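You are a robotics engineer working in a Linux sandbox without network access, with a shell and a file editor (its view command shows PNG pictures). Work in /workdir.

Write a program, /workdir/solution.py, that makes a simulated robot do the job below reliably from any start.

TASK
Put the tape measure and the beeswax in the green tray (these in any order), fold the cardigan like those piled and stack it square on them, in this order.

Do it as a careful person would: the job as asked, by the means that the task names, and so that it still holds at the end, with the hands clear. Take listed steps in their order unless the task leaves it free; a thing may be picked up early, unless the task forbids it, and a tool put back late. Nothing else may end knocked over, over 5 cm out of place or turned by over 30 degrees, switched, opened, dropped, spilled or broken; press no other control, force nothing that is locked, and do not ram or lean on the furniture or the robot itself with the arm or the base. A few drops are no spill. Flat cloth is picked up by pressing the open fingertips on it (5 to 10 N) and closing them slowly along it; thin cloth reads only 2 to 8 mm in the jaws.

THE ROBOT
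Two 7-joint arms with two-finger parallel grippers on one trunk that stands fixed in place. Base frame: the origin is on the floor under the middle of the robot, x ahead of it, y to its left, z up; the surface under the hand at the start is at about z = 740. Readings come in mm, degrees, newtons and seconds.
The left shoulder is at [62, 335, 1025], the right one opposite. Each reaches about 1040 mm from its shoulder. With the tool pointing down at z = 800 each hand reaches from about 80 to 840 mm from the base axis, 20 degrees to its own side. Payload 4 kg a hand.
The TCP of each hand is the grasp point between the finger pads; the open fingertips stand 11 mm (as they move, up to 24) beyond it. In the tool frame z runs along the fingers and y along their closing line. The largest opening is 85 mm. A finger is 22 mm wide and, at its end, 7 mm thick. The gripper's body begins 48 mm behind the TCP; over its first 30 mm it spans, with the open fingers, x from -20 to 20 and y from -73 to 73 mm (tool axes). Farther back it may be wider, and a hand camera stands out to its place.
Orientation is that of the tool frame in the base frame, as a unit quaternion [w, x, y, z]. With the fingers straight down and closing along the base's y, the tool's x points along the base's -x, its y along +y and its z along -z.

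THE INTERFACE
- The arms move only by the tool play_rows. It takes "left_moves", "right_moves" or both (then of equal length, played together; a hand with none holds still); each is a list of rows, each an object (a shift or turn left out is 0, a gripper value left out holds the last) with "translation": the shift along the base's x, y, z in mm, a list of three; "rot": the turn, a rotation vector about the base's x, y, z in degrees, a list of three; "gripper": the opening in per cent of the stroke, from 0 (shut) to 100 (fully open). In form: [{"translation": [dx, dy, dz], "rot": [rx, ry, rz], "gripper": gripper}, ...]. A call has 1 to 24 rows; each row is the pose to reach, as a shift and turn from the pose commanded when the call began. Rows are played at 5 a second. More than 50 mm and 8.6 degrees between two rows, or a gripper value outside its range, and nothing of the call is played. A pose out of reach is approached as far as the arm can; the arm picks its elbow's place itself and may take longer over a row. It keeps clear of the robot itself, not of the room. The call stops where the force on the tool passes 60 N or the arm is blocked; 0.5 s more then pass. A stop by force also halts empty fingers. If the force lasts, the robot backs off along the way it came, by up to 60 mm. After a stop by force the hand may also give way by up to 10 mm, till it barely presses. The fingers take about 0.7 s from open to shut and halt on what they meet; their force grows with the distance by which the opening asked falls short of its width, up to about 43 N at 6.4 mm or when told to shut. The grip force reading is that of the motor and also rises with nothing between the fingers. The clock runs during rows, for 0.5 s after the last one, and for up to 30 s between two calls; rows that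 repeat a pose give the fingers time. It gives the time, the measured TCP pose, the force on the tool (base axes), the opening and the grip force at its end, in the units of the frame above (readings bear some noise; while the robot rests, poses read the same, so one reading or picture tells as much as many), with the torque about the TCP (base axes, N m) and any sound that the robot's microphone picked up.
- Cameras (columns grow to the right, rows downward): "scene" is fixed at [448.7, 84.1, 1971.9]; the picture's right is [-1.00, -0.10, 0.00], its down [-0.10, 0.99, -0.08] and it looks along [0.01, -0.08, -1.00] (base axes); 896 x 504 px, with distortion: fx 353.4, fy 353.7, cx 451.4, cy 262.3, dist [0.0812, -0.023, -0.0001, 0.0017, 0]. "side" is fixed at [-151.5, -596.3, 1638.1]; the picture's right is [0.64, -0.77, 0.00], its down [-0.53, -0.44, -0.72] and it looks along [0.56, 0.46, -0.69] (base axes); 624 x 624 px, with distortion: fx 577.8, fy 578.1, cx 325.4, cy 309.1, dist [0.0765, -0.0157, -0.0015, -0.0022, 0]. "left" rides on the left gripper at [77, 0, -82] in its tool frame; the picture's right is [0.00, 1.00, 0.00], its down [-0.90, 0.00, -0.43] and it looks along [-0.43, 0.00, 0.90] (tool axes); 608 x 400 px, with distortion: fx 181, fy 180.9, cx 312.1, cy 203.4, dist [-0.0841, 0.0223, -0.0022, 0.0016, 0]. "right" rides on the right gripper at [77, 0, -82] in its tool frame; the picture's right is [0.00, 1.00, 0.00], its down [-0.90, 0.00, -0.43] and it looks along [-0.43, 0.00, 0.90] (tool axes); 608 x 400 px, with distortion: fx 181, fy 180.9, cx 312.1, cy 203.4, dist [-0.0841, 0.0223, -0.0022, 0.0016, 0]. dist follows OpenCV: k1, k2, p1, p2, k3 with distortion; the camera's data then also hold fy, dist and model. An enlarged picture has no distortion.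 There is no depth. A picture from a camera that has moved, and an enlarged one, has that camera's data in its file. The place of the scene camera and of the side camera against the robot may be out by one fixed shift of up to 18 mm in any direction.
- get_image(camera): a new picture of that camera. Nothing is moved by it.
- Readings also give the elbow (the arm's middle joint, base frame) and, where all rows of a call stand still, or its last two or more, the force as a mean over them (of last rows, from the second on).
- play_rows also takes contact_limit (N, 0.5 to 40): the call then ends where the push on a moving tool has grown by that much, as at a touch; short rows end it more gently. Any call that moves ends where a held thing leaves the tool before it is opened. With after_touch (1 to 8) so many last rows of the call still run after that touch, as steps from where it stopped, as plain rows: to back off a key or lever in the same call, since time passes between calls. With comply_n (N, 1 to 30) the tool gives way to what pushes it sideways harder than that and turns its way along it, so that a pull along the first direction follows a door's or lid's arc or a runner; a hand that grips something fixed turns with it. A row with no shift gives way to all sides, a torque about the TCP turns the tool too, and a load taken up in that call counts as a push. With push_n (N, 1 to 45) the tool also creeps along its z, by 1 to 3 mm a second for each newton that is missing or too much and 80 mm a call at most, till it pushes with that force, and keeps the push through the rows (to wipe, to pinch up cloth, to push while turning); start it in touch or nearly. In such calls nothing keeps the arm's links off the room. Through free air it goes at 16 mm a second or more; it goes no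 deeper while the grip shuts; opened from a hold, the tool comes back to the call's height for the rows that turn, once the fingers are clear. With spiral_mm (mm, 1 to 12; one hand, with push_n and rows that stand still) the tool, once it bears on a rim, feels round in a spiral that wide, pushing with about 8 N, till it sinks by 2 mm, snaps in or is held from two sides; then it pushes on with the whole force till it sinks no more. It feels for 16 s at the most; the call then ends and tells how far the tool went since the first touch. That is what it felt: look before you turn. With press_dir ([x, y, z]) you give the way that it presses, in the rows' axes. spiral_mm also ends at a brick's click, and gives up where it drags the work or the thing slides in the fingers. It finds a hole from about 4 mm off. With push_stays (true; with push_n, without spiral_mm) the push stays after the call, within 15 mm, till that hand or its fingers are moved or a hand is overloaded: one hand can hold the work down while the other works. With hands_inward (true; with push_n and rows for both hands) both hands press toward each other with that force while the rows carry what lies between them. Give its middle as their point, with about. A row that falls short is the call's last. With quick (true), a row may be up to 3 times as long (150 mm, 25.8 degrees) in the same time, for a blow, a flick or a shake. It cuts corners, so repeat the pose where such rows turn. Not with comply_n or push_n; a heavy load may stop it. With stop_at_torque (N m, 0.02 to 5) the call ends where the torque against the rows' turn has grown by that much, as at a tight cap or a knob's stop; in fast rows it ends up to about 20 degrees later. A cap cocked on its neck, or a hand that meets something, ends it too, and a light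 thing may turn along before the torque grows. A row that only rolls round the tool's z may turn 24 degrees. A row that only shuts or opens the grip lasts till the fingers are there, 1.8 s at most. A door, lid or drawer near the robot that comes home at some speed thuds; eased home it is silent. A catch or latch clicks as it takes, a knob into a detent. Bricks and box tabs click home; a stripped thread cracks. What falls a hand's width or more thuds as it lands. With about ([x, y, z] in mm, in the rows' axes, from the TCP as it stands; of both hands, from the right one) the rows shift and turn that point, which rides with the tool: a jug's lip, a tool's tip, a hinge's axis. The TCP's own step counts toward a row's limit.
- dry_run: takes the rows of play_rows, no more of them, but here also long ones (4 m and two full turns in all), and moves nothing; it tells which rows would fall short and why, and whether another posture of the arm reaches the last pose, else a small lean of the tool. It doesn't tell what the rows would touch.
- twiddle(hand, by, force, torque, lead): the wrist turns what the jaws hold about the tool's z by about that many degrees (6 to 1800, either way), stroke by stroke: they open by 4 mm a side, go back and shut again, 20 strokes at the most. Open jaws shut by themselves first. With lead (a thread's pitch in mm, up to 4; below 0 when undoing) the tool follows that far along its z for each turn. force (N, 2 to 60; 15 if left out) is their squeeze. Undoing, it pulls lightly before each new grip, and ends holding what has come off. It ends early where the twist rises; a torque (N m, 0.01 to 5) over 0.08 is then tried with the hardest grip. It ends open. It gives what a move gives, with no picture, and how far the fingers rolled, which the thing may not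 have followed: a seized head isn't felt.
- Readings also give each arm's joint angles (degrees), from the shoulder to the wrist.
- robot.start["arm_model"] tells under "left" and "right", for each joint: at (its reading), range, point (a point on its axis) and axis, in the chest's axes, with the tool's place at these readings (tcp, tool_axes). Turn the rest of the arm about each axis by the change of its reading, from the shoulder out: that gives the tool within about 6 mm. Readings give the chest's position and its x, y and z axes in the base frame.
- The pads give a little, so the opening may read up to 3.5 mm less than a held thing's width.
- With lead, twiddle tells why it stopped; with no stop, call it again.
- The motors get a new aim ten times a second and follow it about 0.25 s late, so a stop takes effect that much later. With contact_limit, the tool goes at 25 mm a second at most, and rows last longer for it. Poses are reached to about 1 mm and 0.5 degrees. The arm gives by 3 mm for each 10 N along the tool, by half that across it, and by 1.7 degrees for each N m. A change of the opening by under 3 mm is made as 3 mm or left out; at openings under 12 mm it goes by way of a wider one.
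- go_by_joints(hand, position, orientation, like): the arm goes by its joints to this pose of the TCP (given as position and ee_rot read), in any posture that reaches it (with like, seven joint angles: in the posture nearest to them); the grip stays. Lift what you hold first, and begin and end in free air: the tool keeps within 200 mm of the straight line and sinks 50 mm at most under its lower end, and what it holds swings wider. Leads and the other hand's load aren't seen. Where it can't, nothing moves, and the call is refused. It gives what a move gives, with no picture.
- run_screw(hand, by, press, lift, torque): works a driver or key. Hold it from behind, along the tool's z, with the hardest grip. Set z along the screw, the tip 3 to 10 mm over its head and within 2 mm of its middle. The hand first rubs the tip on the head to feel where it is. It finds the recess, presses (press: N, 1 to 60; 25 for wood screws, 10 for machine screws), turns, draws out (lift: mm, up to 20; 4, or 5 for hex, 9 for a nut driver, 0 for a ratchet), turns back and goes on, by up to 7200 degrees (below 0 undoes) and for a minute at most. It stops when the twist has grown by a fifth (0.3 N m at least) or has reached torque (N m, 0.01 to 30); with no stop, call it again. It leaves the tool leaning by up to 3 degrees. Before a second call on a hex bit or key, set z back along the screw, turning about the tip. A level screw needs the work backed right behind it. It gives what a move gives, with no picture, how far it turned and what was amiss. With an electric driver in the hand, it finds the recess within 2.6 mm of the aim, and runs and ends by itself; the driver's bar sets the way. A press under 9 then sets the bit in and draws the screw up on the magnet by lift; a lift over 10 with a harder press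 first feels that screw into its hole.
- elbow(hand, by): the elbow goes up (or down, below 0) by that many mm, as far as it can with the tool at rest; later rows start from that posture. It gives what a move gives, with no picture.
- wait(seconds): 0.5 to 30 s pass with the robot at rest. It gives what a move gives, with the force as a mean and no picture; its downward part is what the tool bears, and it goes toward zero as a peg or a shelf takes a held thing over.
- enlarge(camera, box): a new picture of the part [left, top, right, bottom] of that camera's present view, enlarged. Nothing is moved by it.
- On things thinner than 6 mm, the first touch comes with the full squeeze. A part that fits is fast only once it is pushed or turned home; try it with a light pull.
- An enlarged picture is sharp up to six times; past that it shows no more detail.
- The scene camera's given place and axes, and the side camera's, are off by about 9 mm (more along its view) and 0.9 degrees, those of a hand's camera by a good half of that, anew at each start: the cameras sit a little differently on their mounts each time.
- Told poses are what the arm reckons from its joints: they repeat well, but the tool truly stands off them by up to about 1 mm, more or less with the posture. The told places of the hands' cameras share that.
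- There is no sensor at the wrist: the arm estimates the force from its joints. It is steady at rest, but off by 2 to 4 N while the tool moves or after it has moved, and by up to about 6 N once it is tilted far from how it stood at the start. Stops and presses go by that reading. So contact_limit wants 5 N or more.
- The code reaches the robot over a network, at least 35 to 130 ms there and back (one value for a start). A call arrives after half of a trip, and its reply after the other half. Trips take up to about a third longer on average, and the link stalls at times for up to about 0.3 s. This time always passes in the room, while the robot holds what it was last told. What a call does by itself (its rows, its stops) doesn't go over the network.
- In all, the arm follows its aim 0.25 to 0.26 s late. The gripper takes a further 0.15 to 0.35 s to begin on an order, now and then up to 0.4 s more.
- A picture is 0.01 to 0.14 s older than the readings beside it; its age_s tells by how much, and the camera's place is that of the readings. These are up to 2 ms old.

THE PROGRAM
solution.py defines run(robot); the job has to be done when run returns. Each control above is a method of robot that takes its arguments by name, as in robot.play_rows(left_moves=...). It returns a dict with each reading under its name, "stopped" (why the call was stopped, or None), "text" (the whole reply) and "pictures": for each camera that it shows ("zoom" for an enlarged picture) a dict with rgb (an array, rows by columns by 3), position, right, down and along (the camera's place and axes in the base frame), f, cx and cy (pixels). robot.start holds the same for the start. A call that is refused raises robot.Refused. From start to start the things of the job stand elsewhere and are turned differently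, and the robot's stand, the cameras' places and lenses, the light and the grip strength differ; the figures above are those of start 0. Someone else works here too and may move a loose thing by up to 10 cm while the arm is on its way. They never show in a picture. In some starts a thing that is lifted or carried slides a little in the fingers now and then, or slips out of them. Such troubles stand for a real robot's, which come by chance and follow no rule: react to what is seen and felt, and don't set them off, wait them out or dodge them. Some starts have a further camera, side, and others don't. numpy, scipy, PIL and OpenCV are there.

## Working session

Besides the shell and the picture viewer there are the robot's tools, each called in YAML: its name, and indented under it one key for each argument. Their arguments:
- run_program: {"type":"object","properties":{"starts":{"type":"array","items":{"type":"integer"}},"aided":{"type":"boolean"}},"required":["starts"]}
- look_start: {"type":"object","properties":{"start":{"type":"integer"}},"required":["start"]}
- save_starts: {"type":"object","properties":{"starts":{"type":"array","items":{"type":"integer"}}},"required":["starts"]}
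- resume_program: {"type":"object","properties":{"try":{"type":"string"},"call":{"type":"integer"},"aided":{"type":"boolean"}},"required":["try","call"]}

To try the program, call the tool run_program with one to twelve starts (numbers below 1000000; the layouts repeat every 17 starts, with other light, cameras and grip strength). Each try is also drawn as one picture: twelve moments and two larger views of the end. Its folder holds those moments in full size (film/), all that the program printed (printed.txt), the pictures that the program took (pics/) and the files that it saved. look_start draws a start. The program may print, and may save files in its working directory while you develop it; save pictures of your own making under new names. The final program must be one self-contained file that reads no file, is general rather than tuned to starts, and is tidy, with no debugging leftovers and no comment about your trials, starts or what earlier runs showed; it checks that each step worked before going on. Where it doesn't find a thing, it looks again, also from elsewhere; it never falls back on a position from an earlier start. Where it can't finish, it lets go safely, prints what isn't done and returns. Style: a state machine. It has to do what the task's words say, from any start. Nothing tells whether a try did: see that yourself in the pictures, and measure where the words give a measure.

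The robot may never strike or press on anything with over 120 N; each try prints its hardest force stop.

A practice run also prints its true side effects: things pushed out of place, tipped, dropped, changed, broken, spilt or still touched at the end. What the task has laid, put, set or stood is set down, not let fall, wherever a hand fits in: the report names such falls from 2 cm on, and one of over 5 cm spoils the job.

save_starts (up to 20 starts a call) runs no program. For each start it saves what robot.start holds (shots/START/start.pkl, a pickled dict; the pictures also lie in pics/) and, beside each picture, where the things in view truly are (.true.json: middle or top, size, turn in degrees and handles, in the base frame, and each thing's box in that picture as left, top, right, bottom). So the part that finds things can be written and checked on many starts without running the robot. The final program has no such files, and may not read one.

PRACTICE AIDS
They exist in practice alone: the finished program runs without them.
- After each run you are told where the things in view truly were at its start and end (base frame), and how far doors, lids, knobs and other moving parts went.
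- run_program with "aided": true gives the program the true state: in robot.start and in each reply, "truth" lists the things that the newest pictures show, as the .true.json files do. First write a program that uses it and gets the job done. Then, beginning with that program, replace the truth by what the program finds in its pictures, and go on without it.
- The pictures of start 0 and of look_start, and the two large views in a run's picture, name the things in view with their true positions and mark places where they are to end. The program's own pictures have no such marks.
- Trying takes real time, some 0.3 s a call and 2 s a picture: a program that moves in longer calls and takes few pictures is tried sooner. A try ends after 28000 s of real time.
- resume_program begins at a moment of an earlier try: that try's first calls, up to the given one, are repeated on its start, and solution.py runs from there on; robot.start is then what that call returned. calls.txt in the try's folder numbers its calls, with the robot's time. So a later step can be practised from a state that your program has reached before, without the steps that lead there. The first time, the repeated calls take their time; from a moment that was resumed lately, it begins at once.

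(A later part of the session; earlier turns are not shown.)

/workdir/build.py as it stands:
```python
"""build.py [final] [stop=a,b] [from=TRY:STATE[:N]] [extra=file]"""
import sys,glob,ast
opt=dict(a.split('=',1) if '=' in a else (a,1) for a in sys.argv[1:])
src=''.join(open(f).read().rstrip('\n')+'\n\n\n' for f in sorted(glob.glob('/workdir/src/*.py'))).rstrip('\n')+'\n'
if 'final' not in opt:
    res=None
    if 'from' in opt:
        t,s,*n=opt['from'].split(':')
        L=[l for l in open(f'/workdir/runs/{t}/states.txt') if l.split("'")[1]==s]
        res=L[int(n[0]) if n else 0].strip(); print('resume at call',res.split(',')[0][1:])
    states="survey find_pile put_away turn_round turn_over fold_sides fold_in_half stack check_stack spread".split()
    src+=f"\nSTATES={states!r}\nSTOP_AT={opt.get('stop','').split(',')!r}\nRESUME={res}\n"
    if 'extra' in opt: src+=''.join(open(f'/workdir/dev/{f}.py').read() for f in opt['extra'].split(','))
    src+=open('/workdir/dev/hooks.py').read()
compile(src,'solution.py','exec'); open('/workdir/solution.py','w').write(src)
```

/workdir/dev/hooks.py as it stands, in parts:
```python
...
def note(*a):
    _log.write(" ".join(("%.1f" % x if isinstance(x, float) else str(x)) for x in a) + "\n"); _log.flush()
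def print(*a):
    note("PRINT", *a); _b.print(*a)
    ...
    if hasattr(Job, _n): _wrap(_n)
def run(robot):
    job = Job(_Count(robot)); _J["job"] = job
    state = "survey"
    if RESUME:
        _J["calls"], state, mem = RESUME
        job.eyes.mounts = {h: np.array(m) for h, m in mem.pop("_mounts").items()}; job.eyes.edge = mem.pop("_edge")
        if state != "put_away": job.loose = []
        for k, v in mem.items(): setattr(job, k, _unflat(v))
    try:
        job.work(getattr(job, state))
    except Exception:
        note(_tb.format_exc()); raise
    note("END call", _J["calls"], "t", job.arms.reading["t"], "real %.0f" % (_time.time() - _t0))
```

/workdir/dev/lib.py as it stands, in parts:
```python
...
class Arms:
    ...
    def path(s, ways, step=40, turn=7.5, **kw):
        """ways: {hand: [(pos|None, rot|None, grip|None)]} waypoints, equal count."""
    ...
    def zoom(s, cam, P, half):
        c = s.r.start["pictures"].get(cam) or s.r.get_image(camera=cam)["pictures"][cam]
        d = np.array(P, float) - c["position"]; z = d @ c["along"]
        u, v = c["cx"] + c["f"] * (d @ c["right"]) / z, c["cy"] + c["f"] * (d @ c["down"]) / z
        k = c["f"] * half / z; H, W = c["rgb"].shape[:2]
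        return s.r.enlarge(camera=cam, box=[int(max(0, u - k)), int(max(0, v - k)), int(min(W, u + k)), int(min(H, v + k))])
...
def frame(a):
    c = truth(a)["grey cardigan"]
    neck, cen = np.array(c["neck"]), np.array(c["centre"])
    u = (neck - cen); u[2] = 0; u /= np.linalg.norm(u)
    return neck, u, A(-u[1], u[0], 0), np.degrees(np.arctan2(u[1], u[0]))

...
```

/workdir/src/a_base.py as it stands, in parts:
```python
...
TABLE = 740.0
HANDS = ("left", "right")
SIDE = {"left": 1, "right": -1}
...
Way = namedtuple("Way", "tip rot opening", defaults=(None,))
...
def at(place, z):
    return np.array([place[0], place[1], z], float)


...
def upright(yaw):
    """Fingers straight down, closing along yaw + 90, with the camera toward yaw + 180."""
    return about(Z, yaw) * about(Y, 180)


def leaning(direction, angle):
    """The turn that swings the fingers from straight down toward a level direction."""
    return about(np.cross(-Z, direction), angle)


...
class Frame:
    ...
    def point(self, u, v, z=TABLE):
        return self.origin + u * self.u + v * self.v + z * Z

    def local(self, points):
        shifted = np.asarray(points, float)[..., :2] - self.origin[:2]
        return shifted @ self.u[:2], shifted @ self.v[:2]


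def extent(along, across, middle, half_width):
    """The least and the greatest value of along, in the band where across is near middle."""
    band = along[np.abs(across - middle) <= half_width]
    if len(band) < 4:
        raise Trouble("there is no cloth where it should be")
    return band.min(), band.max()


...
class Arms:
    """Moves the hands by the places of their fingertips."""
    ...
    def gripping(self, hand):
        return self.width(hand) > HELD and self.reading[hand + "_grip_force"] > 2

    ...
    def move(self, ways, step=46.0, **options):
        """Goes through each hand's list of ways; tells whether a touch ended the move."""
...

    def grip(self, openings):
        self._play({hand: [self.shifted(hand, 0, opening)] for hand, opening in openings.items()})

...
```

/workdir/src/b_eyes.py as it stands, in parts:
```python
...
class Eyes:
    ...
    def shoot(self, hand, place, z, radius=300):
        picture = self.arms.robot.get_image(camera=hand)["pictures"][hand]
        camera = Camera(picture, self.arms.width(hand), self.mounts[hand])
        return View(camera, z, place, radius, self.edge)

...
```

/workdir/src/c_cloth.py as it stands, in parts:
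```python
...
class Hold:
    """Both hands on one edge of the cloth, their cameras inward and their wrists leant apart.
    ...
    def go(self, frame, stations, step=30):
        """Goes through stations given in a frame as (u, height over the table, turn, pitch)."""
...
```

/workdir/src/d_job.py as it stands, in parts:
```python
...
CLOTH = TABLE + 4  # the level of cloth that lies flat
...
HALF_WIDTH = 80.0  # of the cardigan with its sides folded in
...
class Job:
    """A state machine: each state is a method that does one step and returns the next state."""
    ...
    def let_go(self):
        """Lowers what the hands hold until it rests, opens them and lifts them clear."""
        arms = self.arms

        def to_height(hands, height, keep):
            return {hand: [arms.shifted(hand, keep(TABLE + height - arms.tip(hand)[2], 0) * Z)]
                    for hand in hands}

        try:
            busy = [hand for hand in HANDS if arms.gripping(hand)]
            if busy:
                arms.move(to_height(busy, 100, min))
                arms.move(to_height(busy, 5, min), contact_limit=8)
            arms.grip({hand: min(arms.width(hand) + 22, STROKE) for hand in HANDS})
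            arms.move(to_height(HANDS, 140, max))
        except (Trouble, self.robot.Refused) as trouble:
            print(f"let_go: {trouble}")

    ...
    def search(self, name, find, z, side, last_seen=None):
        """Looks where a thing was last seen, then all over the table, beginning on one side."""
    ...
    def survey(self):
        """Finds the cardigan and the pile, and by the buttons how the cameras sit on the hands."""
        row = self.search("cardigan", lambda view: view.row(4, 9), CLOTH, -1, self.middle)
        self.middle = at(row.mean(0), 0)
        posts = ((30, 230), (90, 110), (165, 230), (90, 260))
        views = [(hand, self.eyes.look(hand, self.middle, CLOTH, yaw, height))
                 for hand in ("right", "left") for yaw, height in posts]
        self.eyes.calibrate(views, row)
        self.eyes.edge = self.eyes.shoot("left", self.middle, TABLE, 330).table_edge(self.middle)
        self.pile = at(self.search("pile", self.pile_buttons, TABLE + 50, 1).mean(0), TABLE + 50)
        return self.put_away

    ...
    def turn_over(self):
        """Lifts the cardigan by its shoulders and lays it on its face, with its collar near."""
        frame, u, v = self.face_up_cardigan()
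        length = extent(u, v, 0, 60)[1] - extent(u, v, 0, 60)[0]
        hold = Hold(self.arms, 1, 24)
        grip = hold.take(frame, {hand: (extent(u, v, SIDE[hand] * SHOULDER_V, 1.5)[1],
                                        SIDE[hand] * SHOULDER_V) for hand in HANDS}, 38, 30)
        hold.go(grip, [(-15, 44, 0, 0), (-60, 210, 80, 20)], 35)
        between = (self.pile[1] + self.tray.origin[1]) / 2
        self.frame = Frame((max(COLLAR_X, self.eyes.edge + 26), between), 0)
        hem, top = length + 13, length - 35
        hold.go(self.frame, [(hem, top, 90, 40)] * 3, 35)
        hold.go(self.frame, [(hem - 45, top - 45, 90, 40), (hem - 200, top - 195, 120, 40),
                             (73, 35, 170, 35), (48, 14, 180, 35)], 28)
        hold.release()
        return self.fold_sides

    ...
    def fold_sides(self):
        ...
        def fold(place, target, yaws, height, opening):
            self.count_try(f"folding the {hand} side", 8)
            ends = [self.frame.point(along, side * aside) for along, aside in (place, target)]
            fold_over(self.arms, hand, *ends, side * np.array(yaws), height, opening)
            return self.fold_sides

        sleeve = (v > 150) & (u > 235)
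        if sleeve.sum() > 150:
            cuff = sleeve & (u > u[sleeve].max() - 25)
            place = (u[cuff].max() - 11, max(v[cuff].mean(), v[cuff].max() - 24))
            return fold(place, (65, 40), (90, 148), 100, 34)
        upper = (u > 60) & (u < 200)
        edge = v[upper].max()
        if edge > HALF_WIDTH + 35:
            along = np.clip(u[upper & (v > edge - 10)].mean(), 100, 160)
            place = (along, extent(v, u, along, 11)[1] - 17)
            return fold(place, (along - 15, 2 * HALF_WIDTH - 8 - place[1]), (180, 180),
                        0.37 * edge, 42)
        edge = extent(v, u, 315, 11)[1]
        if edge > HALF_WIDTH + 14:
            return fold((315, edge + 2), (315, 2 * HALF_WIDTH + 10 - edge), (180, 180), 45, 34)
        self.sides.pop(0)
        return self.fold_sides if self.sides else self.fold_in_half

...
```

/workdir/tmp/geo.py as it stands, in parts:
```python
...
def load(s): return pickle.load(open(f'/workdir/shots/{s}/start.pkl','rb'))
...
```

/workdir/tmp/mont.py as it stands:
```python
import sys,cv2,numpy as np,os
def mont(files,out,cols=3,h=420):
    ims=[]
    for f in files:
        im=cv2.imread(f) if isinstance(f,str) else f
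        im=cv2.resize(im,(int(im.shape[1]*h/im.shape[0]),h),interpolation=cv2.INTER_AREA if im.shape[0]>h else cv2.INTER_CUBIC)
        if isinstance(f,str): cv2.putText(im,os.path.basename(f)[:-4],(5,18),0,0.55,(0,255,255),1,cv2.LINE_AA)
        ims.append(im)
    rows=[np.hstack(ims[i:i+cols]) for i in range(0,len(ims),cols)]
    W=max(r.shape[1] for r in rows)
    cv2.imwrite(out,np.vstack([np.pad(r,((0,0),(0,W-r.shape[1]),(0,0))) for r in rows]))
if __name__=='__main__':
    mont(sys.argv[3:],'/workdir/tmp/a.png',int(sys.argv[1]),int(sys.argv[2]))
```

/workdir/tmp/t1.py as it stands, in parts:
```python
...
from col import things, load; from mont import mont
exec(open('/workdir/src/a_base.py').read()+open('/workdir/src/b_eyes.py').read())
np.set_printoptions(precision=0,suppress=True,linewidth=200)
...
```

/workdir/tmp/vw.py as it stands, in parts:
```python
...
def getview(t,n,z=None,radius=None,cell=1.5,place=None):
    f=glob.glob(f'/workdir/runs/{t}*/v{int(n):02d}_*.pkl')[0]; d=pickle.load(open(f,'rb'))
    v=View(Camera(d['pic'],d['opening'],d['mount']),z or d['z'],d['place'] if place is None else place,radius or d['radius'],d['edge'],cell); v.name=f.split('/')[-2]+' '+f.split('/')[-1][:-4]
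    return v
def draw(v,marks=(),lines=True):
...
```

```bash
cd /workdir; head -4 runs/019_start10/log.txt | cut -c1-1200;  grep -B1 -A3 push_n runs/019_start2/log.txt | cut -c1-150; python3 tmp/vw.py 019_start2:-1 h=430 c=3 r=260; python3 - <<'E'
import sys,glob; sys.path.insert(0,'tmp')
from geo import *; from mont import mont
s=load(10); print([(k,s[k]) for k in s if 'joint' in k or 'elbow' in k]); print([j['range'] for j in s['arm_model']['left']['joints']] if 'joints' in s['arm_model']['left'] else s['arm_model']['left'])
mont(sorted(glob.glob(f'runs/019_start2/pics/*zoom.png'))+['tmp/a.png'],'tmp/b.png',4,400)
E
```

```text
STATE survey call 0 t 0.0 real 0
    play t=1.9 n=13  | r [ 508. -242. 1038.] miss 198 F[ 0. -0. -0.] w85.0 gf0 | l [410. 171. 974.] miss 175 F[1. 0. 1.] w85.0 gf0
      TEXT ['left_joint angles: [12.9, 14.1, -14.1, 100.4, 3.5, 65.9, 106.0]', 'left_elbow: [160.0, 313.2, 1433.1]', 'right_joint angles: [51.6, 60.5, 117.0, 80.9, -61.6, 117.5, -175.1]', 'right_elbow: [300.9, -50.0, 1227.1]', 'right hand out of reach, approached as far as the arm can: row 6 (row 6: joint 6, 7 at its end (1 is at the shoulder); short by 10.0 mm and 3.0 degrees)', "left joints allow a turn about the tool's z of: [130.0, -340.0]", "right joints allow a turn about the tool's z of: [0.0, -360.0]"]
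PRINT survey: the right hand fell short of [550. -57. 980.]
    play t=40.6 n=12  | l [752. 205. 753.] miss 1 F[-1. -0.  1.] w38.5 gf0 | r [771. -66. 752.] miss 2 F[ 0. -3.  3.] w38.1 gf0
    play t=43.2 n=10 ('push_n', 11.546668746949583)  | l [744. 195. 748.] miss 8 F[ 0.  2. 11.] w2.9 gf33 | r [760. -57. 747.] miss 7 F[ 2. -5. 10.] w
    play t=46.1 n=7  | l [682. 190. 941.] miss 9 F[-1. -0.  1.] w2.9 gf33 | r [697. -59. 943.] miss 8 F[-1. -3.  5.] w2.4 gf34
    play t=48.4 n=8  | l [ 809.  170. 1083.] miss 1 F[ 0. -0. -0.] w2.9 gf33 | r [ 809.  -81. 1082.] miss 0 F[-3. -2.  4.] w2.4 gf34
    play t=52.9 n=19  | l [466. 170. 753.] miss 1 F[-1.  0.  2.] w2.4 gf32 | r [467. -82. 754.] miss 0 F[ 0. -2.  4.] w2.4 gf34
[('left_joint angles', [25.6, 22.0, -26.3, 88.8, 10.0, 71.5, 126.7]), ('left_elbow', [202.9, 269.0, 1416.0]), ('right_joint angles', [38.8, 24.3, 72.6, 79.8, -23.2, 92.3, -148.7]), ('right_elbow', [204.8, -225.9, 1406.0])]
{'at': [25.57, 22.03, -26.25, 88.8, 10.05, 71.5, 126.65], 'range': [[-175.0, 175.0], [-126.0, 126.0], [-175.0, 175.0], [2.0, 145.0], [-175.0, 175.0], [-117.0, 117.0], [-175.0, 175.0]], 'point': [[60.0, 330.0, -128.4], [62.3, 334.8, 0.0], [136.3, 306.5, 195.0], [202.6, 268.5, 391.1], [315.8, 105.8, 326.1], [375.6, 25.1, 292.5], [375.4, 24.9, 125.1]], 'axis': [[0.0, 0.0, -1.0], [0.4316, 0.9021, 0.0], [0.3384, -0.1619, 0.927], [0.757, 0.6321, -0.1659], [0.566, -0.761, -0.317], [0.8023, 0.5969, -0.0004], [-0.0001, -0.0006, -1.0]], 'slides': [False, False, False, False, False, False, False], 'tcp': [375.4, 24.8, -17.0], 'tool_axes': [[-1.0, 0.0001, 0.0001], [0.0001, 1.0, -0.0006], [-0.0001, -0.0006, -1.0]]}
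```

View /workdir/tmp/b.png

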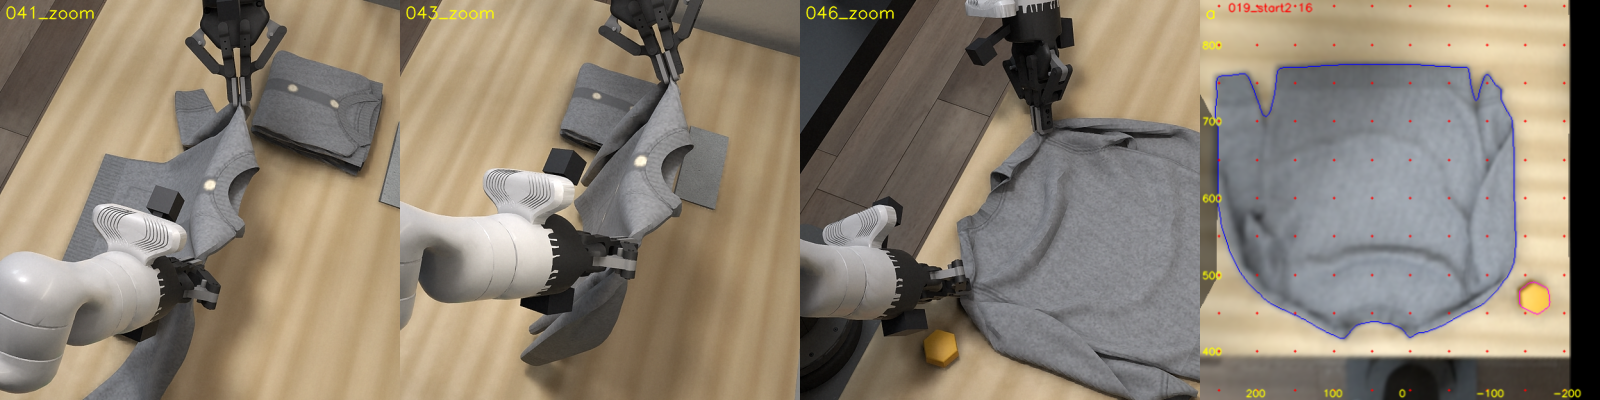

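```bash
cd /workdir; python3 - <<'E'
p='/workdir/src/a_base.py'; s=open(p).read()
s=s.replace('''    def grip(self, openings):''','''    def stand_by(self):
        """Takes each hand to its own side, in a posture that is far from the joints' ends."""
        for hand in HANDS:
            x, y, z, w = upright(SIDE[hand] * 90).as_quat().tolist()
            self.reading = self.robot.go_by_joints(
                hand=hand, position=[450.0, SIDE[hand] * 320.0, TABLE + 260],
                orientation=[w, x, y, z], like=[0, 25, 0, 90, 0, 65, 90])

    def grip(self, openings):''')
open(p,'w').write(s)
p='/workdir/src/d_job.py'; s=open(p).read()
s=s.replace('''        row = self.search("cardigan", lambda view: view.row(4, 9), CLOTH, -1, self.middle)
        self.middle = at''','''        self.arms.stand_by()
        row = self.search("cardigan", lambda view: view.row(4, 9), CLOTH, -1, self.middle)
        self.middle = at''')
s=s.replace('''            arms.move(to_height(HANDS, 140, max))
''','''            arms.move(to_height(HANDS, 180, max))
            arms.stand_by()
''')
s=s.replace('''        hold.go(self.frame, [(hem, top, 90, 40)] * 3, 35)''','''        hold.go(self.frame, [(hem, top, 90, 40)] * 7, 35)''')
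a=s.index("        upper = (u > 60)"); b=s.index("        edge = extent(v, u, 315, 11)[1]")
s=s[:a]+'''        if extent(v, u, 130, 70)[1] > HALF_WIDTH + 35:
            edge = extent(v, u, 112, 8)[1]
            return fold((112, edge - 17), (104, 2 * HALF_WIDTH + 25 - edge), (180, 180),
                        0.37 * edge, 42)
'''+s[b:]
open(p,'w').write(s)
p='/workdir/dev/hooks.py'; s=open(p).read()
s=s.replace('''    note("END call",''','''    try: _finish(job, robot)
    except Exception: note(_tb.format_exc())
    note("END call",''')
s=s.replace('''def run(robot):''','''def _zoom(robot, cam, P, half):
    c = robot.start["pictures"].get(cam) or robot.get_image(camera=cam)["pictures"][cam]
    d = np.array(P, float) - c["position"]; z = d @ c["along"]
    u, v = c["cx"] + c["f"] * (d @ c["right"]) / z, c["cy"] + c["f"] * (d @ c["down"]) / z
    k = c["f"] * half / z; H, W = c["rgb"].shape[:2]
    return robot.enlarge(camera=cam, box=[int(max(0, u - k)), int(max(0, v - k)), int(min(W, u + k)), int(min(H, v + k))])
def _finish(job, robot):
    if not job.folded: return
    P = at(job.frame.origin, 805)
    job.arms.move({"left": [Way(at(P, 900) + [-230, 20, 0], leaning(X, 50) * upright(180))]})
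    r = robot.get_image(camera="left")
    for t in r.get("truth", []):
        if "cardigan" in t["name"]: note("TRUTH", t)
    _pickle.dump(r["pictures"]["left"], open("end_left.pkl", "wb"))
    job.arms.stand_by()
    r = _zoom(robot, "side", P, 150); cv2.imwrite("end_side.png", r["pictures"]["zoom"]["rgb"][:, :, ::-1])
def run(robot):''')
open(p,'w').write(s)
E
cat > dev/probe.py <<'E'

_grip = Arms.grip
def _grip2(self, openings):
    if _J.get("state") == "fold_sides" and len(openings) == 1 and self.gripping(next(iter(openings))):
        job = _J["job"]; _J["state"] = "held"
        job.eyes.shoot(next(iter(openings)), job.frame.point(180, 0), CLOTH, 240); _J["state"] = "fold_sides"
    _grip(self, openings)
Arms.grip = _grip2
_go = Hold.go
def _go2(self, frame, stations, step=30):
    _go(self, frame, stations, step)
    if _J.get("state") == "stack" and stations[-1][1] == 220:
        job = _J["job"]; _J["state"] = "hang"
        job.eyes.shoot("left", job.frame.origin, CLOTH, 240); _J["state"] = "stack"
Hold.go = _go2
_fold_over = fold_over
def fold_over(arms, hand, place, target, *a):
    f = _J["job"].frame; note("  FOLD", hand, np.array(f.local(place)), np.array(f.local(target)), "frame", f.origin)
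    _fold_over(arms, hand, place, target, *a)
E
cat >> dev/probe.py <<'E'
_outline = Job.outline
def _outline2(self, hand, aside):
    u, v = _outline(self, hand, aside)
    note("  EDGES L", *[int(v[abs(u - t) < 5].max(initial=0)) for t in range(30, 340, 50)], "R", *[int(-v[abs(u - t) < 5].min(initial=0)) for t in range(30, 340, 50)], "len %.0f %.0f" % (u.min(), u.max()))
    return u, v
Job.outline = _outline2
E
python3 - <<'E'
p='/workdir/build.py'; s=open(p).read()
s=s.replace("    src+=open('/workdir/dev/hooks.py').read()","    src+=open('/workdir/dev/hooks.py').read()")
open(p,'w').write(s)
E
python3 build.py extra=probe
```

```text
(no output)
```

run_program:
  starts: [2,10,6,9]
  aided: true

```text
start 2: the program ran to its end; ended at 255 s after 162 calls; force stops 0; side effects: none; picture: runs/020_start2/film.png
truly, at the start (base frame, mm): tape measure middle [485.0, -254.0, 751.0], turned -30.0 degrees; green tray top [758.0, -299.0, 745.0], turned 3.0 degrees; beeswax middle [473.0, -162.0, 750.0], turned 96.0 degrees; grey cardigan middle [624.0, 60.0, 742.0], its own corners (two of the hem, then the upper outer ends) [[499.0, 405.0, 746.0], [547.0, -299.0, 746.0], [776.0, -95.0, 741.0], [754.0, 233.0, 741.0]], the middle of its top edge [807.0, 72.0, 742.0], 100% lying open
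truly, at the end (base frame, mm): tape measure middle [755.0, -262.0, 756.0], turned -27.0 degrees; green tray top [758.0, -299.0, 745.0], turned 3.0 degrees; beeswax middle [760.0, -335.0, 755.0], turned 98.0 degrees; grey cardigan middle [586.0, 5.0, 748.0], its own corners (two of the hem, then the upper outer ends) [[492.0, 67.0, 752.0], [758.0, -115.0, 742.0], [483.0, -90.0, 767.0], [464.0, 61.0, 745.0]], the middle of its top edge [428.0, 42.0, 742.0], 62% lying open; orange shorts middle [725.0, -494.0, 782.0], its own corners (two of the hem, then the upper outer ends) [[677.0, -467.0, 741.0], [712.0, -551.0, 741.0], [763.0, -519.0, 744.0], [762.0, -469.0, 741.0]], the middle of its top edge [799.0, -475.0, 742.0], 19% lying open; green tray middle [758.0, -299.0, 752.0], turned 3.0 degrees; folded cardigan middle [790.0, 384.0, 778.0], turned -89.0 degrees; folded cardigan middle [795.0, 392.0, 753.0], turned -91.0 degrees
fold_sides: the pinch caught no cloth
fold_sides: folding the left side keeps going wrong
fold_sides: folding the left side keeps going wrong
fold_sides: folding the left side keeps going wrong
Not done: the cardigan is not folded.
Not done: the cardigan is not stacked square on the pile.

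start 10: the program ran to its end; ended at 275 s after 167 calls; force stops 0; side effects: none; picture: runs/020_start10/film.png
truly, at the start (base frame, mm): tape measure middle [316.0, -454.0, 751.0], turned -130.0 degrees; green tray top [632.0, -516.0, 745.0], turned 9.0 degrees; beeswax middle [313.0, -378.0, 750.0], turned 88.0 degrees; grey cardigan middle [474.0, -140.0, 742.0], its own corners (two of the hem, then the upper outer ends) [[389.0, 217.0, 746.0], [357.0, -488.0, 746.0], [608.0, -310.0, 741.0], [623.0, 18.0, 741.0]], the middle of its top edge [657.0, -148.0, 742.0], 100% lying open; folded cardigan middle [640.0, 184.0, 778.0], turned -89.0 degrees; folded cardigan middle [646.0, 192.0, 753.0], turned -91.0 degrees; green tray middle [632.0, -516.0, 752.0], turned 9.0 degrees
truly, at the end (base frame, mm): tape measure middle [624.0, -479.0, 756.0], turned -137.0 degrees; green tray top [632.0, -516.0, 745.0], turned 9.0 degrees; beeswax middle [636.0, -552.0, 755.0], turned 96.0 degrees; grey cardigan middle [621.0, 183.0, 808.0], its own corners (two of the hem, then the upper outer ends) [[611.0, 221.0, 811.0], [629.0, 170.0, 802.0], [677.0, 134.0, 800.0], [668.0, 248.0, 804.0]], the middle of its top edge [683.0, 180.0, 797.0], 23% lying open; folded cardigan middle [640.0, 184.0, 778.0], turned -89.0 degrees; folded cardigan middle [646.0, 192.0, 753.0], turned -91.0 degrees; green tray middle [632.0, -516.0, 752.0], turned 9.0 degrees; orange shorts middle [577.0, -679.0, 773.0], its own corners (two of the hem, then the upper outer ends) [[523.0, -643.0, 741.0], [561.0, -751.0, 741.0], [616.0, -719.0, 744.0], [618.0, -668.0, 741.0]], the middle of its top edge [660.0, -676.0, 748.0], 22% lying open

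start 6: the program ran to its end; ended at 247 s after 159 calls; force stops 0; side effects: none; picture: runs/020_start6/film.png
truly, at the start (base frame, mm): tape measure middle [460.0, -409.0, 751.0], turned 83.0 degrees; green tray top [765.0, -447.0, 745.0], turned -1.0 degrees; beeswax middle [479.0, -309.0, 750.0], turned 96.0 degrees; grey cardigan middle [624.0, -90.0, 742.0], its own corners (two of the hem, then the upper outer ends) [[493.0, 253.0, 746.0], [554.0, -451.0, 746.0], [779.0, -242.0, 741.0], [751.0, 86.0, 741.0]], the middle of its top edge [807.0, -74.0, 742.0], 100% lying open
truly, at the end (base frame, mm): tape measure middle [763.0, -411.0, 756.0], turned 81.0 degrees; green tray top [766.0, -447.0, 745.0], turned -1.0 degrees; beeswax middle [763.0, -483.0, 755.0], turned 95.0 degrees; grey cardigan middle [779.0, 231.0, 810.0], its own corners (two of the hem, then the upper outer ends) [[768.0, 257.0, 806.0], [802.0, 211.0, 824.0], [845.0, 202.0, 808.0], [815.0, 281.0, 803.0]], the middle of its top edge [817.0, 226.0, 798.0], 21% lying open; folded cardigan middle [790.0, 234.0, 778.0], turned -89.0 degrees; green tray middle [766.0, -447.0, 752.0], turned -1.0 degrees; folded cardigan middle [796.0, 242.0, 753.0], turned -91.0 degrees

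start 9: the program ran to its end; ended at 255 s after 163 calls; force stops 0; side effects: none; picture: runs/020_start9/film.png
truly, at the start (base frame, mm): tape measure middle [318.0, -263.0, 751.0], turned -141.0 degrees; green tray top [617.0, -298.0, 745.0], turned -15.0 degrees; beeswax middle [348.0, -162.0, 750.0], turned 73.0 degrees; grey cardigan middle [474.0, 60.0, 742.0], its own corners (two of the hem, then the upper outer ends) [[372.0, 413.0, 746.0], [373.0, -293.0, 746.0], [616.0, -104.0, 741.0], [615.0, 224.0, 741.0]], the middle of its top edge [657.0, 60.0, 742.0], 100% lying open; folded cardigan middle [645.0, 391.0, 778.0], turned -87.0 degrees; folded cardigan middle [650.0, 399.0, 753.0], turned -90.0 degrees; green tray middle [617.0, -298.0, 752.0], turned -15.0 degrees; small neck band middle [800.0, 347.0, 742.0], its own corners [[765.0, 268.0, 741.0], [831.0, 267.0, 741.0], [834.0, 268.0, 742.0], [768.0, 268.0, 743.0]], 56% lying open
truly, at the end (base frame, mm): tape measure middle [625.0, -260.0, 756.0], turned -156.0 degrees; green tray top [617.0, -298.0, 745.0], turned -15.0 degrees; beeswax middle [608.0, -333.0, 755.0], turned 57.0 degrees; grey cardigan middle [628.0, 395.0, 807.0], its own corners (two of the hem, then the upper outer ends) [[604.0, 417.0, 811.0], [652.0, 378.0, 817.0], [697.0, 370.0, 805.0], [683.0, 459.0, 801.0]], the middle of its top edge [702.0, 399.0, 800.0], 22% lying open; green tray middle [617.0, -298.0, 752.0], turned -15.0 degrees; folded cardigan middle [645.0, 391.0, 778.0], turned -87.0 degrees; orange shorts middle [575.0, -495.0, 782.0], its own corners (two of the hem, then the upper outer ends) [[527.0, -467.0, 741.0], [561.0, -551.0, 741.0], [613.0, -519.0, 744.0], [612.0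, -470.0, 741.0]], the middle of its top edge [649.0, -475.0, 742.0], 19% lying open; folded cardigan middle [650.0, 399.0, 753.0], turned -90.0 degrees; small neck band middle [800.0, 347.0, 742.0], its own corners [[765.0, 268.0, 741.0], [831.0, 267.0, 741.0], [834.0, 268.0, 742.0], [768.0, 268.0, 743.0]], 56% lying open
```

```bash
cd /workdir; for s in 10 6 9 2; do echo == $s; grep -E "FOLD|EDGES|TRUTH.*grey|TEXT|PRINT|END" runs/020_start$s/log.txt | cut -c1-420 | head -19; done; cat > tmp/end.py <<'E'
"""end.py TRY... : final views"""
exec(open('/workdir/tmp/vw.py').read().split("if __name__")[0])
import os
ims=[]; H=300
for t in sys.argv[1:]:
  for d in sorted(glob.glob(f'/workdir/runs/{t}*')):
    t=d.split('/')[-1]
    def one(pat,k,r,z=None):
        fs=sorted(glob.glob(f'{d}/v*_{pat}.pkl'))
        if not fs: return np.zeros((H,H,3),np.uint8)
        v=getview(t+'/',fs[max(-len(fs),min(k,len(fs)-1))].split('/')[-1][1:3],z,r,2*r/H); v.name=t; return draw(v,lines=False)
    ims+=[one('fold_sides',0,240),one('fold_in_half',0,210),one('stack',3,140) if len(glob.glob(f'{d}/v*_check_stack.pkl'))==0 else one('[0-9]*',0,1) if 0 else one('stack',3,140),one('check_stack',0,140,812)]
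    if os.path.exists(d+'/end_side.png'):
        p=pickle.load(open(d+'/end_left.pkl','rb'))['rgb'][:,:,::-1]
        ims+=[cv2.resize(cv2.imread(d+'/end_side.png'),(H,H),interpolation=cv2.INTER_AREA),cv2.resize(np.ascontiguousarray(p[30:230,212:412]),(H,H))]
    else: ims+=[np.zeros((H,H,3),np.uint8)]*2
mont(ims,'/workdir/tmp/b.png',6,H)
E
sed -i "s#glob.glob(f'/workdir/runs/{t}\*/v#glob.glob(f'/workdir/runs/{t}/v#" tmp/vw.py; python3 tmp/end.py 020
```

```text
== 10
  EDGES L 115 174 201 216 223 219 214 R 123 139 141 142 145 146 121 len 0 366
  FOLD left [334.  190.5] [65. 40.] frame [ 407.5 -169.3    0. ]
  EDGES L 120 197 204 144 143 135 131 R 124 145 146 148 149 150 152 len 0 366
  FOLD left [112.  190.5] [104.  -22.5] frame [ 407.5 -169.3    0. ]
  EDGES L 75 81 83 87 92 99 107 R 122 143 145 146 148 150 152 len 0 368
  FOLD left [315.  107.5] [315.   64.5] frame [ 407.5 -169.3    0. ]
  EDGES L 75 81 83 86 86 80 87 R 124 145 146 148 149 150 150 len 0 368
  EDGES L 77 83 85 86 88 82 88 R 123 174 197 198 197 195 193 len -2 368
  FOLD right [ 338.5 -171.5] [ 65. -40.] frame [ 407.5 -169.3    0. ]
  EDGES L 77 83 85 86 86 83 86 R 120 171 194 132 131 129 123 len 0 368
  FOLD right [ 112. -171.] [104.   3.] frame [ 407.5 -169.3    0. ]
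  EDGES L 80 86 86 88 88 83 86 R 81 87 91 93 100 114 123 len 0 368
  FOLD right [ 315. -124.] [315. -48.] frame [ 407.5 -169.3    0. ]
  EDGES L 80 86 86 88 88 83 88 R 81 87 91 93 87 84 76 len 0 368
  EDGES L 79 85 85 87 87 81 87 R 82 88 92 95 88 85 77 len 0 368
TRUTH {'name': 'grey cardigan', 'centre': [621.0, 183.0, 808.0], 'corners': [[561.0, 278.0, 814.0], [561.0, 92.0, 810.0], [709.0, 100.0, 798.0], [713.0, 264.0, 802.0]], 'top_z': 837.0, 'own_corners': [[611.0, 221.0, 811.0], [629.0, 170.0, 802.0], [677.0, 134.0, 800.0], [668.0, 248.0, 804.0]], 'lies_open': 0.23, 'neck': [683.0, 180.0, 797.0]}
END call 165 t 275.1 real 1465
== 6
  EDGES L 117 172 189 189 174 181 115 R 130 130 130 132 132 133 134 len -6 354
  FOLD left [304.  165.3] [65. 40.] frame [ 420.1 -107.3    0. ]
  EDGES L 117 171 188 132 131 123 116 R 136 136 136 137 137 138 138 len -6 354
  FOLD left [112.  169.5] [104.   -1.5] frame [ 420.1 -107.3    0. ]
  EDGES L 81 80 78 78 80 81 84 R 136 136 136 137 139 138 140 len -6 357
  EDGES L 83 82 80 80 82 83 85 R 135 174 197 210 213 210 205 len -4 358
  FOLD right [ 322.  -183.5] [ 65. -40.] frame [ 420.1 -107.3    0. ]
  EDGES L 83 83 79 80 82 83 85 R 141 183 192 137 143 142 139 len -6 358
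  FOLD right [ 112. -180.] [104.  12.] frame [ 420.1 -107.3    0. ]
  EDGES L 86 85 82 82 83 83 85 R 80 83 85 88 93 96 102 len -6 358
  FOLD right [ 315. -103.] [315. -69.] frame [ 420.1 -107.3    0. ]
  EDGES L 86 86 82 82 83 83 83 R 80 83 87 90 91 88 85 len -6 360
  EDGES L 85 84 81 81 82 82 82 R 81 84 88 89 91 89 83 len -6 358
TRUTH {'name': 'grey cardigan', 'centre': [779.0, 231.0, 810.0], 'corners': [[713.0, 321.0, 820.0], [718.0, 146.0, 815.0], [855.0, 149.0, 814.0], [863.0, 321.0, 803.0]], 'top_z': 843.0, 'own_corners': [[768.0, 257.0, 806.0], [802.0, 211.0, 824.0], [845.0, 202.0, 808.0], [815.0, 281.0, 803.0]], 'lies_open': 0.21, 'neck': [817.0, 226.0, 798.0]}
END call 157 t 246.4 real 1447
== 9
  EDGES L 122 185 210 213 216 213 209 R 114 125 125 123 123 123 114 len -2 363
  FOLD left [332.5 186.8] [65. 40.] frame [406.   43.7   0. ]
  EDGES L 125 180 206 146 138 140 135 R 115 130 130 130 130 122 114 len 0 363
  FOLD left [112.  184.5] [104.  -16.5] frame [406.   43.7   0. ]
  EDGES L 86 92 96 102 108 114 123 R 113 131 131 130 130 122 114 len -2 363
  FOLD left [315.  122.5] [315.   49.5] frame [406.   43.7   0. ]
  EDGES L 86 92 95 96 93 90 83 R 115 130 130 130 130 122 114 len -2 363
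  EDGES L 89 92 95 98 95 91 85 R 113 168 197 209 215 217 214 len 0 363
  FOLD right [ 335.5 -191. ] [ 65. -40.] frame [406.   43.7   0. ]
  EDGES L 89 92 95 98 95 91 83 R 114 171 195 150 123 120 112 len -2 363
  FOLD right [ 112. -174.] [104.   6.] frame [406.   43.7   0. ]
  EDGES L 100 100 100 98 91 86 79 R 83 84 84 87 90 96 108 len 0 362
  FOLD right [ 315. -112.] [315. -60.] frame [406.   43.7   0. ]
  EDGES L 100 101 100 98 92 86 80 R 83 83 84 87 85 88 73 len 0 363
  EDGES L 100 100 99 97 91 85 79 R 82 84 85 86 86 88 74 len 0 363
TRUTH {'name': 'grey cardigan', 'centre': [628.0, 395.0, 807.0], 'corners': [[558.0, 489.0, 813.0], [571.0, 298.0, 807.0], [718.0, 316.0, 800.0], [699.0, 488.0, 807.0]], 'top_z': 830.0, 'own_corners': [[604.0, 417.0, 811.0], [652.0, 378.0, 817.0], [697.0, 370.0, 805.0], [683.0, 459.0, 801.0]], 'lies_open': 0.22, 'neck': [702.0, 399.0, 800.0]}
END call 161 t 254.8 real 1483
== 2
  EDGES L 117 165 191 207 207 204 201 R 113 140 140 140 140 129 117 len -2 365
  FOLD left [331.8 179.4] [65. 40.] frame [417.3  42.7   0. ]
  EDGES L 117 164 189 153 153 147 140 R 113 145 143 143 143 128 117 len -2 366
  FOLD left [112. 168.] [104.   0.] frame [417.3  42.7   0. ]
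  EDGES L 81 78 74 68 86 113 86 R 113 140 140 139 139 128 117 len -2 366
  FOLD left [315. 109.] [315.  63.] frame [417.3  42.7   0. ]
  EDGES L 81 77 74 69 87 104 77 R 113 140 140 139 140 128 117 len 0 366
  FOLD left [315.  104.5] [315.   67.5] frame [417.3  42.7   0. ]
  EDGES L 80 77 74 69 86 99 75 R 113 142 140 140 140 128 117 len 0 366
  FOLD left [315. 103.] [315.  69.] frame [417.3  42.7   0. ]
PRINT fold_sides: the pinch caught no cloth
  EDGES L 80 78 74 69 86 101 77 R 113 140 140 139 139 128 116 len 0 364
  FOLD left [315.  104.5] [315.   67.5] frame [417.3  42.7   0. ]
  EDGES L 81 78 74 69 84 101 74 R 115 139 139 139 139 126 116 len -2 363
  FOLD left [315. 103.] [315.  69.] frame [417.3  42.7   0. ]
  EDGES L 80 77 72 68 84 98 72 R 115 140 140 139 139 128 117 len 0 366
  FOLD left [315. 100.] [315.  72.] frame [417.3  42.7   0. ]
  EDGES L 81 78 74 69 86 104 75 R 113 139 139 139 139 128 116 len 0 364
PRINT fold_sides: folding the left side keeps going wrong
```

View /workdir/tmp/b.png

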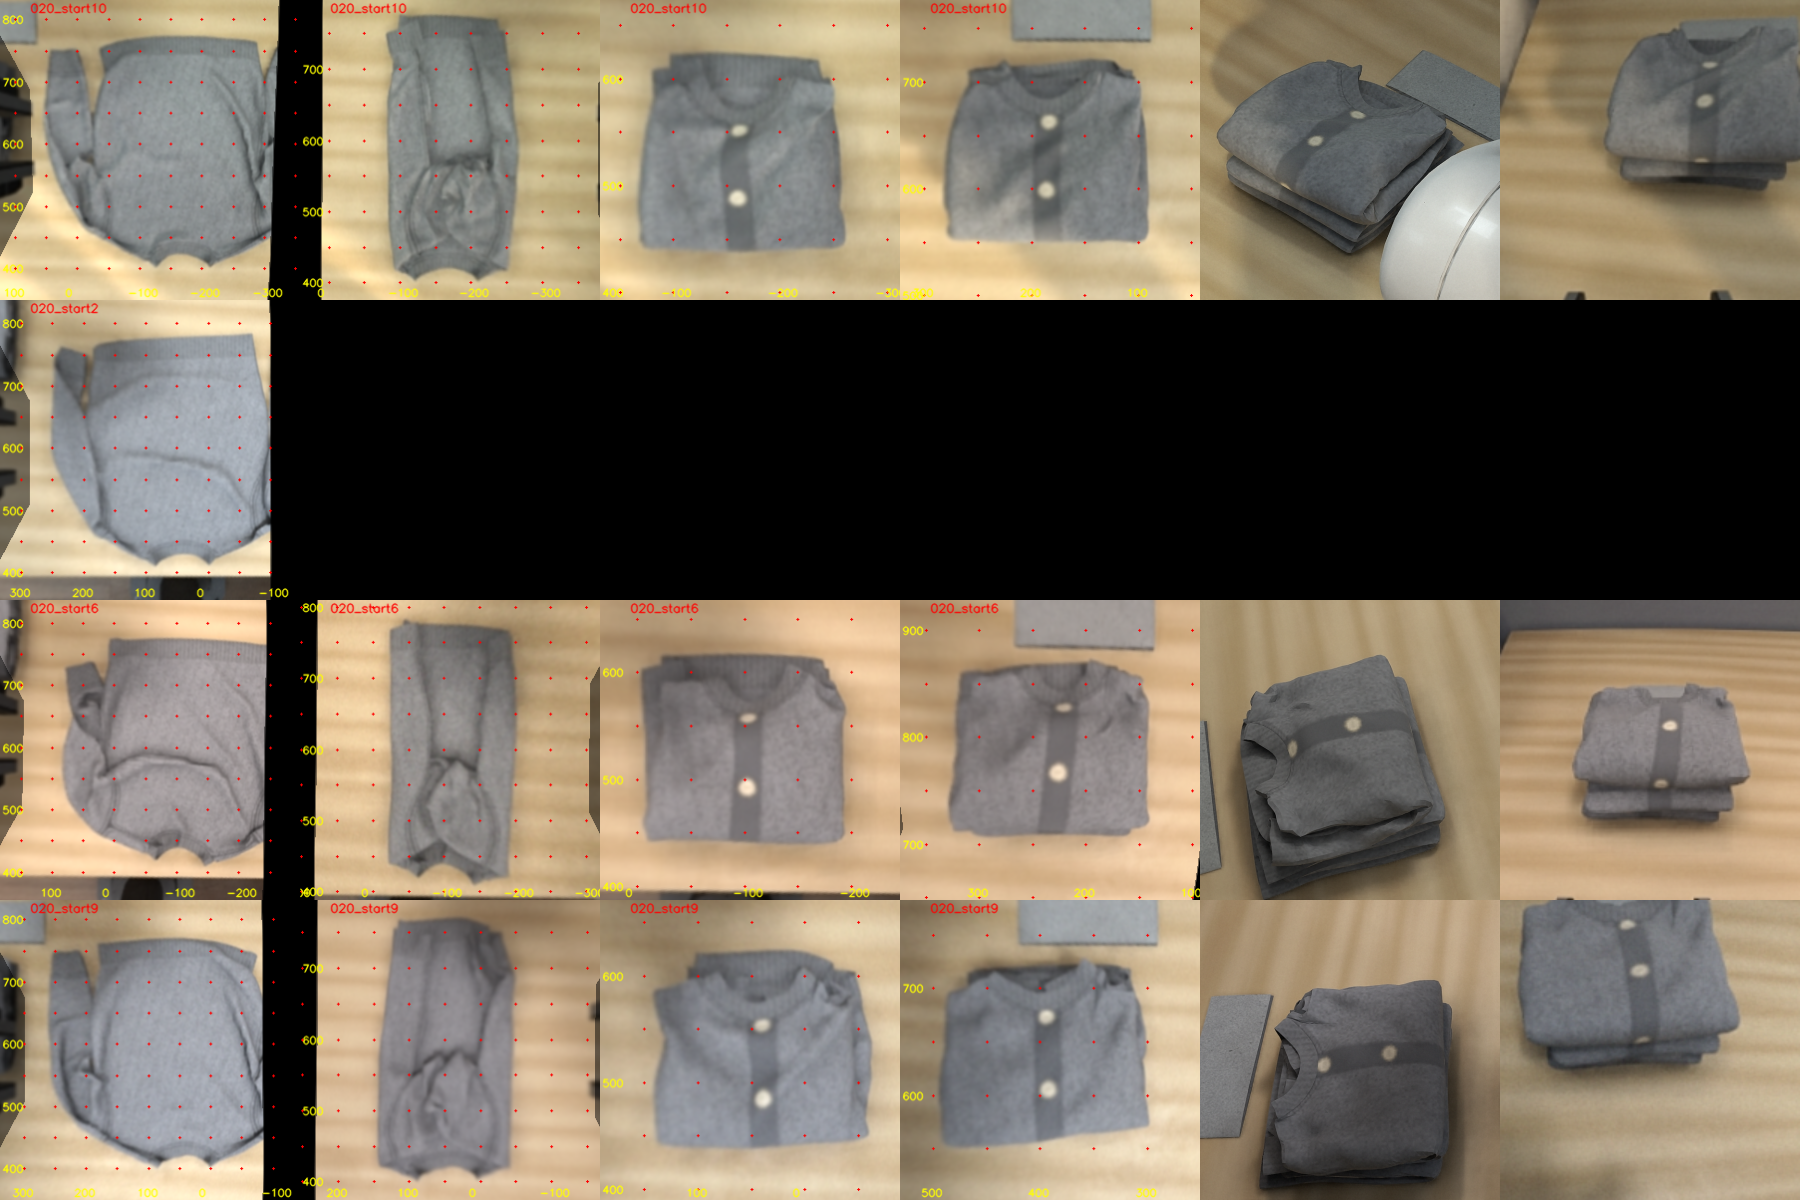

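```bash
cd /workdir; ls runs/020_start2 | grep -E "fold|held" | head -8 | tr '\n' ' '; python3 tmp/vw.py 020_start2:27,28,29,30,31,33 020_start10:held 020_start10:hang 020_start6:hang 020_start9:hang h=300 c=5 r=240 lines=0
```

```text
v29_fold_sides.pkl v30_held.pkl v31_fold_sides.pkl v32_held.pkl v33_fold_sides.pkl v34_held.pkl v35_fold_sides.pkl v36_held.pkl 
```

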